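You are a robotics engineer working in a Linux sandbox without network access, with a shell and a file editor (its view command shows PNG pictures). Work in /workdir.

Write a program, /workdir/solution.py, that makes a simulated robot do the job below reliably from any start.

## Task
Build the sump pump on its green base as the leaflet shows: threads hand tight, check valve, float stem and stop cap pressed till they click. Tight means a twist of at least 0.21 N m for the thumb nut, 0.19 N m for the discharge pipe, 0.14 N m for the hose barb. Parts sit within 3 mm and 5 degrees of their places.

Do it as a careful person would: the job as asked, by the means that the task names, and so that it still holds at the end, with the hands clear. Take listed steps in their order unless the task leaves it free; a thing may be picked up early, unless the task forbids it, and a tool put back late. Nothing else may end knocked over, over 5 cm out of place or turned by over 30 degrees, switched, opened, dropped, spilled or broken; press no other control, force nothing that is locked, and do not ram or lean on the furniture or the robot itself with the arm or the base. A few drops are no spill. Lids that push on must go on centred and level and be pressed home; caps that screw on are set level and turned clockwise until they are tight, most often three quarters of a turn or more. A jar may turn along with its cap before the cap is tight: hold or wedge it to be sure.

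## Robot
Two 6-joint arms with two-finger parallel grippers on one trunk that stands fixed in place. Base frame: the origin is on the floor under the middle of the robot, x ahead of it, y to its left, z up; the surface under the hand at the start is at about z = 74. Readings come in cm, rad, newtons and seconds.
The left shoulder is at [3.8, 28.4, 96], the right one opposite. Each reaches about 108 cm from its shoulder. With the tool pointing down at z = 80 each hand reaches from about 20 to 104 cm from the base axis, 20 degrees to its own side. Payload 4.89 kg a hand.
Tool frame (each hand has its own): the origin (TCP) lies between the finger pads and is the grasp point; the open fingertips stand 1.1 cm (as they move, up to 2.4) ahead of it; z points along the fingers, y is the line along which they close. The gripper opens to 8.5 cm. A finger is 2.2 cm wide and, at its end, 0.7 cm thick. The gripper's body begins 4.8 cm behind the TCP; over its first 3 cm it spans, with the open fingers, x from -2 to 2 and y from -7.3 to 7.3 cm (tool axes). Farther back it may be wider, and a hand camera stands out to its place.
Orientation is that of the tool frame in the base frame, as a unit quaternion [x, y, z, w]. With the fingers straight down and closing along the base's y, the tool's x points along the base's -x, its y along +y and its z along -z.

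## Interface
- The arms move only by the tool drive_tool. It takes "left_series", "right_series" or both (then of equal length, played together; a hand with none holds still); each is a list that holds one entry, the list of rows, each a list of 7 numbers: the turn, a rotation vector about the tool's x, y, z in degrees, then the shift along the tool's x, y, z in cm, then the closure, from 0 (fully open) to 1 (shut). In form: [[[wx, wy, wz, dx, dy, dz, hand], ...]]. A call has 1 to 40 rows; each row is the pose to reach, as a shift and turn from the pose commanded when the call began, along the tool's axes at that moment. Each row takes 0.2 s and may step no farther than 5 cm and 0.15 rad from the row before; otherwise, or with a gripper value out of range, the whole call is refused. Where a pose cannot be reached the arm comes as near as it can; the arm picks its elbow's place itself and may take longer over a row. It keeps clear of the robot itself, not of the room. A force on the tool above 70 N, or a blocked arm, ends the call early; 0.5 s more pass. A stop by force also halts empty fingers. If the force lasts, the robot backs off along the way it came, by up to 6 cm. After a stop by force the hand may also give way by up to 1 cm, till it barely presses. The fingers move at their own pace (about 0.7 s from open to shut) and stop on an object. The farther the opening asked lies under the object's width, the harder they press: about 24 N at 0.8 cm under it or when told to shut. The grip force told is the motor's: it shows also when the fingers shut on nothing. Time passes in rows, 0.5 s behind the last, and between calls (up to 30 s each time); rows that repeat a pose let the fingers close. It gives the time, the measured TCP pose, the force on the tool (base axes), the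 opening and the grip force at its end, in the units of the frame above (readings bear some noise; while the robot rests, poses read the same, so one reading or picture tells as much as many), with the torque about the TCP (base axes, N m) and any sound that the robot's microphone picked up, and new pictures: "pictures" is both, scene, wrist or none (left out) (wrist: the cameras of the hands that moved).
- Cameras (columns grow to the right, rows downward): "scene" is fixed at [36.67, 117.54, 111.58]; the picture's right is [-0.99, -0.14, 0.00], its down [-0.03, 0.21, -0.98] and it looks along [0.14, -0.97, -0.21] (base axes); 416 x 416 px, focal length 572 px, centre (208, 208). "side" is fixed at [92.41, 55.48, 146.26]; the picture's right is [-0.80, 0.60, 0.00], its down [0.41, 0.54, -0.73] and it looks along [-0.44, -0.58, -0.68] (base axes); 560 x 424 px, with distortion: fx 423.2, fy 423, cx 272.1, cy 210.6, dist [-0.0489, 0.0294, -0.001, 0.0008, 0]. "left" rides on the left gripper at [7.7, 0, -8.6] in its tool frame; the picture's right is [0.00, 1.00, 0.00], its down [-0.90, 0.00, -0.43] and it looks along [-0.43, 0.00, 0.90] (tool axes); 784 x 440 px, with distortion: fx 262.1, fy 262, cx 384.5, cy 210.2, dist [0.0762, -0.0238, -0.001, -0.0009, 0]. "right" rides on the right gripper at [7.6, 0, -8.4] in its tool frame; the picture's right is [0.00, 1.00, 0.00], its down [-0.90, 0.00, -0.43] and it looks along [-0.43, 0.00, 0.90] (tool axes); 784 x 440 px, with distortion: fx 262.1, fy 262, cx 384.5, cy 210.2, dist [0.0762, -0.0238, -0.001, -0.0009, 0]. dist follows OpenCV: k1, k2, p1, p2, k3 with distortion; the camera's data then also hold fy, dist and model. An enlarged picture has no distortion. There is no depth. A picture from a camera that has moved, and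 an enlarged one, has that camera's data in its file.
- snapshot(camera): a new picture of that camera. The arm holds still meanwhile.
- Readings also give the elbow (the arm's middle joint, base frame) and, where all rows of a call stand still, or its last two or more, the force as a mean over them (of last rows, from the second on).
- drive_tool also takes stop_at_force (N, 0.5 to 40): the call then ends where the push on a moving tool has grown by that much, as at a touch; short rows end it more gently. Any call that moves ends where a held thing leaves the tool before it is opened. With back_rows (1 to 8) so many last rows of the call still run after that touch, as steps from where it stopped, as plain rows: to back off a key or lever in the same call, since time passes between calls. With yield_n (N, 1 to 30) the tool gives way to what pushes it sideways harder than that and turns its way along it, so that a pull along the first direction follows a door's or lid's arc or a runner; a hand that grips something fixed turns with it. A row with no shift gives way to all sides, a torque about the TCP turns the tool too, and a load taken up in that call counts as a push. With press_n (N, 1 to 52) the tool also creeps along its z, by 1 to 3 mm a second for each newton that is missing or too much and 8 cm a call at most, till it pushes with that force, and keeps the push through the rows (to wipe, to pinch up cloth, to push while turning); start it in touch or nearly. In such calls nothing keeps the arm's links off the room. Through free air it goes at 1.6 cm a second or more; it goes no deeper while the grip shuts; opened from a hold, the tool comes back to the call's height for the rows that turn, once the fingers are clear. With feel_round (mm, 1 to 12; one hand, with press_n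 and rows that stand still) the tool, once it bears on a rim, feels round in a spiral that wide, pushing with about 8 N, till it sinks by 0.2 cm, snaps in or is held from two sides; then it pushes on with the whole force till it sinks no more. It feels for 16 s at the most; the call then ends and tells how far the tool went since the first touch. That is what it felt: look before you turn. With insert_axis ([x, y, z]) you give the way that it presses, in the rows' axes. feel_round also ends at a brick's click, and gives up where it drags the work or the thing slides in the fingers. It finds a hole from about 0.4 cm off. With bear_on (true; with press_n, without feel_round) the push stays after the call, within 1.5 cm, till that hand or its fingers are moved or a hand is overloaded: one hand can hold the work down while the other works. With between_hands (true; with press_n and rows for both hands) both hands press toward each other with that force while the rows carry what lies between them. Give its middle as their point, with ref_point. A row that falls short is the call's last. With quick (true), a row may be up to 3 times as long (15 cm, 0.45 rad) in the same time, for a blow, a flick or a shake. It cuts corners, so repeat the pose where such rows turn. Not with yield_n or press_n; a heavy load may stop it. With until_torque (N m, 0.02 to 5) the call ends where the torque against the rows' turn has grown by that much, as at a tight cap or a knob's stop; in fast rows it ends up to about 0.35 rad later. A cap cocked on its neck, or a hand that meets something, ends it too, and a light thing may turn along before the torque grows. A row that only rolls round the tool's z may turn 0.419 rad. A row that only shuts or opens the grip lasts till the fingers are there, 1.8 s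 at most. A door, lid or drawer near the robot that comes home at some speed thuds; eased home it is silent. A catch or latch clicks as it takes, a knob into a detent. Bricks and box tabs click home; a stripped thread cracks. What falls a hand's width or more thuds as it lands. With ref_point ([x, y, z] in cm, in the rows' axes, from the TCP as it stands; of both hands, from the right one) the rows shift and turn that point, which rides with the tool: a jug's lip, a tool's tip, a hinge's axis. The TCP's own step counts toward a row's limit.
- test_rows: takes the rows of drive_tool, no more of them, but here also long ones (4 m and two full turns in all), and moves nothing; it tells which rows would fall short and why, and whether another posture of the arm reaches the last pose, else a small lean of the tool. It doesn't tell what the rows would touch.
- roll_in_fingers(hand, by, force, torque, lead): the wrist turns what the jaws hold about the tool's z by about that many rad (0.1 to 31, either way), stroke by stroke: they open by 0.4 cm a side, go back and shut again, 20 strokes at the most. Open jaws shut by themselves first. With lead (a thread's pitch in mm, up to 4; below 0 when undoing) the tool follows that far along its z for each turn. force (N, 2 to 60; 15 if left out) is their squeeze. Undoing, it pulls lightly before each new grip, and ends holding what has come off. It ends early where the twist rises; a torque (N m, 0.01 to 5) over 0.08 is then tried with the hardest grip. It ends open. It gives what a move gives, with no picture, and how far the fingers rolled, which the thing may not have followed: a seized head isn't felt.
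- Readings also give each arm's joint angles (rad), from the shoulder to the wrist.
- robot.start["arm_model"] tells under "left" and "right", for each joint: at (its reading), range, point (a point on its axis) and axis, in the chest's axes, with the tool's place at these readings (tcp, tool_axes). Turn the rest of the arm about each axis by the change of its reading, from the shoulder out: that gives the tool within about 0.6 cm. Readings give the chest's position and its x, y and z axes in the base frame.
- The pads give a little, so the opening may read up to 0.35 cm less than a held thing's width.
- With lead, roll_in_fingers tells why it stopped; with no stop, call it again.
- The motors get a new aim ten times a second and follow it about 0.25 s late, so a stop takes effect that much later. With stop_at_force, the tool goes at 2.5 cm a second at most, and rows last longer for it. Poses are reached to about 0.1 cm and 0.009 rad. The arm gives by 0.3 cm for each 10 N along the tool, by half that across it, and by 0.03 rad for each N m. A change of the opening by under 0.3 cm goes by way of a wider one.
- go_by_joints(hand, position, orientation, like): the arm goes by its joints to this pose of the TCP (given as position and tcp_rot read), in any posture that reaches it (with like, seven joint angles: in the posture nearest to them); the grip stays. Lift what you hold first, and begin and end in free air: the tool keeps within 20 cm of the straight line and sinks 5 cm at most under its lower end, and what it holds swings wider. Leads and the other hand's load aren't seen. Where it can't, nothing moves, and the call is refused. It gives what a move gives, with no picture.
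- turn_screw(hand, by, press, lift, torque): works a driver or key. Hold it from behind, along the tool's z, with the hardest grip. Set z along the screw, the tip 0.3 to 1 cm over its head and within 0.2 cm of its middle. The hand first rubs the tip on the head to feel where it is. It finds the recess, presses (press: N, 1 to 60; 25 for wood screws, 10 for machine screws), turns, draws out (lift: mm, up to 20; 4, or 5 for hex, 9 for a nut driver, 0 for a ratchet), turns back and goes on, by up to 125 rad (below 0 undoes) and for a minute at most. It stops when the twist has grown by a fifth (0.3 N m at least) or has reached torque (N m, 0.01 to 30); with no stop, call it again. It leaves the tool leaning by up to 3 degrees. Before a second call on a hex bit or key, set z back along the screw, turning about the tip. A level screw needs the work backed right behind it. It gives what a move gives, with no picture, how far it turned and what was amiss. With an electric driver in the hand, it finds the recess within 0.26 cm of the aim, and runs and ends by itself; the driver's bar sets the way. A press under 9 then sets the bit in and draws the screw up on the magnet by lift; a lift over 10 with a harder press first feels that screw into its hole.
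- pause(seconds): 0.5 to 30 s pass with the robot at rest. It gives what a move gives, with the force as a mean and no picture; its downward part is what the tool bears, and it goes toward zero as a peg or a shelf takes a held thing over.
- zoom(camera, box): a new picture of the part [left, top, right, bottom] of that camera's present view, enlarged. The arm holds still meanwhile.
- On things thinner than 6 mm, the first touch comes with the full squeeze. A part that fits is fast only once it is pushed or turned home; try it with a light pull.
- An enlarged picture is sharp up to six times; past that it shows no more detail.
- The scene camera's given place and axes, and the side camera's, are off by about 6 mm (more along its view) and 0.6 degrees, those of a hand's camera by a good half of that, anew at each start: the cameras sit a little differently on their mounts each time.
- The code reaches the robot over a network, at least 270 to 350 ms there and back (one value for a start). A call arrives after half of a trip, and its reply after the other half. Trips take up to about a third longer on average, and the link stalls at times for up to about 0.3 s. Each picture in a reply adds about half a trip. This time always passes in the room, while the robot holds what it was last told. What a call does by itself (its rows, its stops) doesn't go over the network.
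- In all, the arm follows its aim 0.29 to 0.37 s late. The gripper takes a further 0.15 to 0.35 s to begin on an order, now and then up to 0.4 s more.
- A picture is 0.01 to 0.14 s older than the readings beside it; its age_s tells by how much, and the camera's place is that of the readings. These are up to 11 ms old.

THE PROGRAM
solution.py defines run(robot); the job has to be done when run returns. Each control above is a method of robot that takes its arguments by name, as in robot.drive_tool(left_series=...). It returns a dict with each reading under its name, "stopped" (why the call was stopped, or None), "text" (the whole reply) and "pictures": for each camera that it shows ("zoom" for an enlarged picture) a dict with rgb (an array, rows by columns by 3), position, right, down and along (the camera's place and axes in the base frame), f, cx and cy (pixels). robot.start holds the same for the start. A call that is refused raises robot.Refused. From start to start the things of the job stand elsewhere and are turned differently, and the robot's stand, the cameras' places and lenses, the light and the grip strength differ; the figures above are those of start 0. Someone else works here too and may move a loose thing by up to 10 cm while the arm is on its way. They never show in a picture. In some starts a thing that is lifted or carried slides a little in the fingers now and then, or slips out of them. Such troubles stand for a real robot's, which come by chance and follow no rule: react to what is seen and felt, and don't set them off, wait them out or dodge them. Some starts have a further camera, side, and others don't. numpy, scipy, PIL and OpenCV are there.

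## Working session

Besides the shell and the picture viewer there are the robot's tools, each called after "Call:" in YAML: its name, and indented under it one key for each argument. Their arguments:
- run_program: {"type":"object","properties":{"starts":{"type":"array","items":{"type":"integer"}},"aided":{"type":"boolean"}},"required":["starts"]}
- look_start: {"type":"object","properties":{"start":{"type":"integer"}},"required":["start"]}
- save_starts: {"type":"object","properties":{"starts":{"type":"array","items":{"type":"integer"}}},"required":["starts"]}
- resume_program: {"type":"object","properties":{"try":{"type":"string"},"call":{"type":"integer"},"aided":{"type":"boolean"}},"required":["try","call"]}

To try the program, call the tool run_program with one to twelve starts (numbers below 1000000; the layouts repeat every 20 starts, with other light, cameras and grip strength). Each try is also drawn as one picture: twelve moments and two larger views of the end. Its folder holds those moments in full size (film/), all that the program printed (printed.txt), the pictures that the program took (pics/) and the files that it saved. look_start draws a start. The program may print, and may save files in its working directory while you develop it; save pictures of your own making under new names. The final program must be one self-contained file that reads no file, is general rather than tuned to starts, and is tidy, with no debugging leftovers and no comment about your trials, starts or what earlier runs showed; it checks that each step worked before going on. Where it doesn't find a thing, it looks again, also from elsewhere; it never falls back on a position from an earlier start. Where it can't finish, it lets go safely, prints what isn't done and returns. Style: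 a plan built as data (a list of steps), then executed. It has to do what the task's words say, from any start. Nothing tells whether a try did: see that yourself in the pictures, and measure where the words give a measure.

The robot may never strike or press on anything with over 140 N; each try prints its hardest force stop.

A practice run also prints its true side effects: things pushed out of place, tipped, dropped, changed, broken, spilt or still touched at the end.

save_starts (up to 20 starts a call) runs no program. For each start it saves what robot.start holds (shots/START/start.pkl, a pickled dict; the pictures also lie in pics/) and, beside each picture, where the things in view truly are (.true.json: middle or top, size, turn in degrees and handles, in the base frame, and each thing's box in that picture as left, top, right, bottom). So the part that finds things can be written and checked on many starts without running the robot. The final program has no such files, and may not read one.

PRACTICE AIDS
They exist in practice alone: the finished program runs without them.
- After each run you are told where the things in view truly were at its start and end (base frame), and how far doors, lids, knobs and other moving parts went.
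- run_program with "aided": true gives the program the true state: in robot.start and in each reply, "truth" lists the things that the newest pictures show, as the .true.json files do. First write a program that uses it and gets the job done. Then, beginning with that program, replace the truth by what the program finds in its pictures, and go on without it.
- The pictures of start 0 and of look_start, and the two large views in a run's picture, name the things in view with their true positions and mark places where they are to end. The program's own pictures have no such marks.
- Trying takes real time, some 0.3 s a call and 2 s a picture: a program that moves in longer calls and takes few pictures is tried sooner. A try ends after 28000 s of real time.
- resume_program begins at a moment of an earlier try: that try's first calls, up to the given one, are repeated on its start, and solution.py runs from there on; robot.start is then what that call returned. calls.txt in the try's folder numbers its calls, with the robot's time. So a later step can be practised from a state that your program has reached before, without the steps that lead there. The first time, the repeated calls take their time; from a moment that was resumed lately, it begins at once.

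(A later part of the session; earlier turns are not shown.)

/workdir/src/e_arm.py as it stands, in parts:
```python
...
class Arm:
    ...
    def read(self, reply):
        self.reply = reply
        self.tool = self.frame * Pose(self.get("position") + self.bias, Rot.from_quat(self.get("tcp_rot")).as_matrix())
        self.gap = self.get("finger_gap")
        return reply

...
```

Call:
run_program:
  starts: [0,21]

```text
start 0: the program ran to its end; ended at 1411 s after 404 calls; force stops 0; side effects: none; picture: runs/015_start0/film.png
truly, at the start (base frame, cm): thrust bush middle [67.7, 16.4, 74.4], turned -15.0 degrees; impeller middle [49.4, 16.8, 78.2], turned -104.0 degrees; inlet plate middle [63.1, 27.2, 75.3], turned -83.0 degrees; intake screen middle [48.6, 27.2, 75.4], turned -88.0 degrees; seal plate middle [77.2, 20.9, 75.4], turned -3.0 degrees; shaft seal middle [79.6, 5.6, 74.6], turned 17.0 degrees; pump motor middle [49.9, -13.0, 79.0], turned 177.0 degrees; pump yoke middle [46.2, 1.5, 74.5], turned -8.0 degrees; float spacer middle [54.3, -5.4, 75.5], turned -157.0 degrees; float middle [45.0, -26.3, 76.5], turned 81.0 degrees; thumb nut middle [54.6, 4.5, 74.7], turned -58.0 degrees; thumb nut middle [79.2, -0.7, 74.7], turned 118.0 degrees; discharge pipe middle [60.1, -19.5, 78.2], turned -71.0 degrees; check valve middle [53.0, -22.6, 77.0], turned -70.0 degrees; hose barb middle [76.0, -17.5, 76.5], turned 3.0 degrees; float stem middle [73.1, -25.0, 82.3], turned -74.0 degrees
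truly, at the end (base frame, cm): thrust bush middle [67.4, 0.5, 75.8], turned -44.0 degrees; impeller middle [67.5, 0.5, 80.4], turned -119.0 degrees; inlet plate middle [67.5, 0.5, 78.8], turned -98.0 degrees; intake screen middle [67.5, 0.5, 80.2], turned -104.0 degrees; seal plate middle [67.6, 0.5, 82.3], turned -30.0 degrees; shaft seal middle [67.5, 0.5, 82.9], turned 1.0 degrees; pump motor middle [67.5, 0.5, 87.3], turned 177.0 degrees; pump yoke middle [67.5, 0.4, 90.8], turned 90.0 degrees; float spacer middle [67.5, 10.3, 78.9], turned -162.0 degrees; float middle [67.4, 10.2, 82.9], turned 110.0 degrees; thumb nut middle [61.5, 0.5, 91.3], turned -160.0 degrees; thumb nut middle [72.4, 0.1, 92.8], turned -80.0 degrees; discharge pipe middle [67.5, -9.3, 81.7], turned -49.0 degrees; check valve middle [67.5, -9.3, 86.9], turned 110.0 degrees; hose barb middle [67.5, -9.3, 91.2], turned 32.0 degrees; float stem middle [67.5, 10.3, 82.9], turned -43.0 degrees
oom v119 (1.3s)
    in hand 0.83 0.83 moved [ 0.02  0.01 -0.01] [-0.12  0.45  0.  ]
    seat 0.8 82 [-0.18 -0.13  0.  ]
[393] t=1387.7 drive r 4  p=[67.92, 10.64, 93.28] F=[2.0, 0.9, 6.4] M=[-0.03, -0.01, -0.01] gap=2.35/23.7   (5.0s)
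    err [ 0.82  0.52 -0.78] [-2.35  2.2  -0.77]
[394] t=1389.0 drive r 2  p=[67.22, 10.21, 93.61] F=[1.7, 1.5, 0.7] M=[0.06, -0.09, 0.01] gap=2.35/23.9   (6.0s)
    err [ 0.13  0.08 -0.45] [-2.24  2.23 -0.67]
[395] t=1390.4 drive r 2  p=[67.11, 10.12, 93.78] F=[1.3, 0.1, 0.1] M=[-0.01, 0.01, -0.06] gap=2.35/23.5   (4.4s)
    err [ 0.02 -0.01 -0.28] [-2.52  2.4  -0.67]
[396] t=1391.7 drive r 2  p=[67.11, 10.13, 93.95] F=[1.0, -0.7, 0.2] M=[-0.01, -0.03, -0.03] gap=2.35/24.8   (1.4s)
    err [ 0.02  0.   -0.11] [-2.38  2.31 -0.67]
    over [-0.11 -0.14  1.58]
[397] t=1393.6 drive r 10 {'stop_at_force': 8} p=[67.13, 10.15, 93.6] F=[0.1, -0.7, -0.2] M=[0.0, 0.0, -0.02] gap=2.35/23.2 STOP stopped in row 5 (right hand): force; '  (3.7s)
    err [0.04 0.02 1.54] [-2.32  2.09 -0.66]
    lowered [-0.08 -0.11  1.23]
[398] t=1399.2 drive r 3 {'press_n': 12, 'feel_round': 3} p=[67.19, 10.26, 92.24] F=[1.23, 1.33, 7.43] M=[-0.02, 0.0, 0.02] gap=2.35/24.1 STOP stopped in row 3 (right hand): it sank and bears again, or is held from two sides; the commanded pose is now the measured one ['the right tool went since the first touch: [0.08, 0.12, -1.27]'] (22.7s)
    err [ 0.06  0.11 -1.36] [-1.08  1.01 -0.42]
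    felt [ 0.04  0.07 -0.12]
[399] t=1401.8 drive r 8 {'press_n': 20} p=[67.24, 10.25, 91.88] F=[0.06, 0.44, 15.46] M=[0.08, 0.03, 0.01] gap=2.35/23.4  ['heard: snap'] (10.6s)
    err [ 0.05 -0.01 -0.36] [-0.71  0.52 -0.3 ]
    pressed [ 0.12  0.08 -0.48]
[400] t=1404.3 drive r 8 {'press_n': 35} p=[67.15, 10.07, 88.75] F=[0.32, 0.38, 17.96] M=[0.04, 0.02, 0.02] gap=2.32/22.9   (11.5s)
    err [-0.09 -0.18 -3.13] [-0.74  0.63 -0.41]
    pressed [ 0.02 -0.1  -3.61]
[401] t=1406.9 drive r 2  p=[67.12, 10.07, 88.78] F=[0.07, 0.11, 0.41] M=[0.01, -0.04, -0.03] gap=3.16/0.1   (9.3s)
    err [-0.03 -0.    0.03] [-0.8   0.85 -0.3 ]
[402] t=1408.6 drive r 4  p=[67.03, 9.94, 89.61] F=[0.3, 0.3, -0.6] M=[0.01, 0.0, 0.01] gap=3.16/0.0   (2.0s)
    err [-0.12 -0.13 -0.64] [-0.8   0.85 -0.3 ]
[403] t=1410.2 drive r 3  p=[67.13, 9.93, 92.81] F=[-0.3, 0.2, -0.2] M=[-0.01, 0.01, 0.01] gap=3.16/0.0   (1.6s)
    err [-0.02 -0.14 -0.76] [-0.8   0.85 -0.3 ]
[404] zoom v120 (1.3s)
    inspect (0.93, 284.0) [0.16 0.15 0.12] 0.35
== end after call 404, real 2897

start 21: the program ran to its end; ended at 156 s after 61 calls; force stops 0; side effects: none; picture: runs/015_start21/film.png
truly, at the start (base frame, cm): thrust bush middle [52.8, 11.0, 74.4], turned -99.0 degrees; impeller middle [43.0, 9.6, 78.2], turned 0.0 degrees; inlet plate middle [58.7, 21.1, 75.3], turned -83.0 degrees; intake screen middle [44.0, 22.1, 75.4], turned -17.0 degrees; seal plate middle [71.9, 14.9, 75.4], turned -90.0 degrees; shaft seal middle [49.4, -7.4, 74.6], turned -64.0 degrees; pump motor middle [41.6, -17.1, 79.0], turned -94.0 degrees; pump yoke middle [40.5, -3.2, 74.5], turned 160.0 degrees; float spacer middle [65.2, -19.3, 75.5], turned 61.0 degrees; float middle [42.7, -27.0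, 76.5], turned -84.0 degrees; thumb nut middle [73.5, -1.1, 74.7], turned 3.0 degrees; thumb nut middle [52.3, -33.2, 74.7], turned -81.0 degrees; discharge pipe middle [56.8, -25.5, 78.2], turned -85.0 degrees; check valve middle [50.0, -27.2, 77.0], turned -94.0 degrees; hose barb middle [75.9, -20.7, 76.5], turned 113.0 degrees; float stem middle [64.7, -27.1, 82.3], turned -79.0 degrees
truly, at the end (base frame, cm): thrust bush middle [52.8, 11.0, 74.4], turned -99.0 degrees; impeller middle [43.0, 9.6, 78.2], turned 0.0 degrees; inlet plate middle [58.7, 21.1, 75.3], turned -83.0 degrees; intake screen middle [44.0, 22.1, 75.4], turned -17.0 degrees; seal plate middle [71.9, 14.9, 75.4], turned -90.0 degrees; shaft seal middle [49.4, -7.4, 74.6], turned -64.0 degrees; pump motor middle [41.6, -17.1, 79.0], turned -94.0 degrees; pump yoke middle [40.5, -3.2, 74.5], turned 160.0 degrees; float spacer middle [65.2, -19.3, 75.5], turned 61.0 degrees; float middle [42.7, -27.0, 76.5], turned -84.0 degrees; thumb nut middle [73.5, -1.1, 74.7], turned 3.0 degrees; thumb nut middle [52.3, -33.2, 74.7], turned -81.0 degrees; discharge pipe middle [56.8, -25.5, 78.2], turned -85.0 degrees; check valve middle [50.0, -27.2, 77.0], turned -94.0 degrees; hose barb middle [75.9, -20.7, 76.5], turned 113.0 degrees; float stem middle [64.7, -27.1, 82.3], turned -79.0 degrees
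81.88] F=[-1.1, -0.1, -0.5] M=[0.01, -0.01, 0.02] gap=4.53/0.0   (1.5s)
    err [ 0.05 -0.02  0.06] [-0.2   0.26 -0.17]
[49] zoom v19 (1.2s)
    look thrust bush 0.9 [0.03 0.03 0.  ]
[50] t=137.3 drive l 8 {'stop_at_force': 5} p=[52.6, 11.32, 78.9] F=[0.1, 0.6, -0.1] M=[0.04, -0.03, 0.0] gap=4.53/0.1   (2.1s)
    err [0.02 0.06 0.02] [-0.2   0.26 -0.17]
[51] t=138.7 drive l 2 {'stop_at_force': 5} p=[52.61, 11.22, 78.62] F=[0.6, 0.0, 0.3] M=[0.01, 0.02, 0.01] gap=4.53/0.1   (1.0s)
    err [ 0.03 -0.04 -0.06] [-0.2   0.26 -0.17]
[52] t=140.4 drive l 2  p=[52.61, 11.22, 78.61] F=[-0.02, -0.04, -0.22] M=[0.03, -0.04, 0.0] gap=2.03/0.0   (1.2s)
    err [ 0.03 -0.04 -0.07] [ 0.26  0.2  -0.17]
[53] t=142.2 drive l 2  p=[52.61, 11.22, 78.61] F=[0.07, -0.21, -0.09] M=[-0.02, -0.01, 0.03] gap=4.5/0.2   (1.5s)
    err [ 0.03 -0.04 -0.07] [ 0.26  0.2  -0.17]
    TROUBLE the fingers did not shut on the thrust bush
    choose left 1.94 take -15.0 leave -30.0 lean 0.0 slack 36.9 19.2
[54] t=144.9 drive l 8  p=[52.49, 11.17, 100.14] F=[-0.48, -0.03, 0.32] M=[0.01, -0.03, -0.04] gap=4.5/0.0   (1.9s)
    err [-0.09 -0.09  0.08] [ 0.26  0.2  -0.06]
[55] zoom v20 (1.3s)
    look thrust bush 0.74 [-0.02 -0.04  0.  ]
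[56] t=147.6 drive l 6  p=[52.45, 11.28, 81.63] F=[0.3, -0.7, 0.3] M=[-0.01, 0.01, -0.04] gap=4.5/0.0   (1.4s)
    err [-0.09  0.06 -0.17] [ 0.26  0.2  -0.17]
[57] zoom v21 (1.2s)
    look thrust bush 0.91 [0.02 0.03 0.  ]
[58] t=150.8 drive l 8 {'stop_at_force': 5} p=[52.58, 11.17, 78.93] F=[0.0, -0.3, -1.1] M=[-0.03, 0.0, 0.02] gap=4.5/0.0   (2.1s)
    err [ 0.02 -0.06  0.04] [ 0.26  0.2  -0.17]
[59] t=152.1 drive l 2 {'stop_at_force': 5} p=[52.57, 11.15, 78.74] F=[0.2, 0.4, -0.5] M=[0.01, 0.01, -0.01] gap=4.5/0.1   (1.2s)
    err [ 0.01 -0.08  0.05] [ 0.26  0.2  -0.17]
[60] t=153.8 drive l 2  p=[52.61, 11.16, 78.64] F=[-0.2, 0.14, 0.2] M=[0.01, -0.02, 0.0] gap=2.04/0.1   (0.9s)
    err [ 0.05 -0.07 -0.05] [ 0.26  0.2  -0.17]
[61] t=155.8 drive l 2  p=[52.61, 11.16, 78.64] F=[0.06, -0.19, 0.03] M=[-0.02, -0.01, 0.0] gap=4.53/0.0   (1.1s)
    err [ 0.05 -0.07 -0.05] [ 0.26  0.2  -0.17]
    TROUBLE the fingers did not shut on the thrust bush
Traceback (most recent call last):
  File "solution.py", line 1129, in run
    job.perform(PLAN[k])
    ~~~~~~~~~~~^^^^^^^^^
  File "solution.py", line 1058, in perform
    seat = self.bring(arm, step, seat)
                      ^^^
UnboundLocalError: cannot access local variable 'arm' where it is not associated with a value
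```

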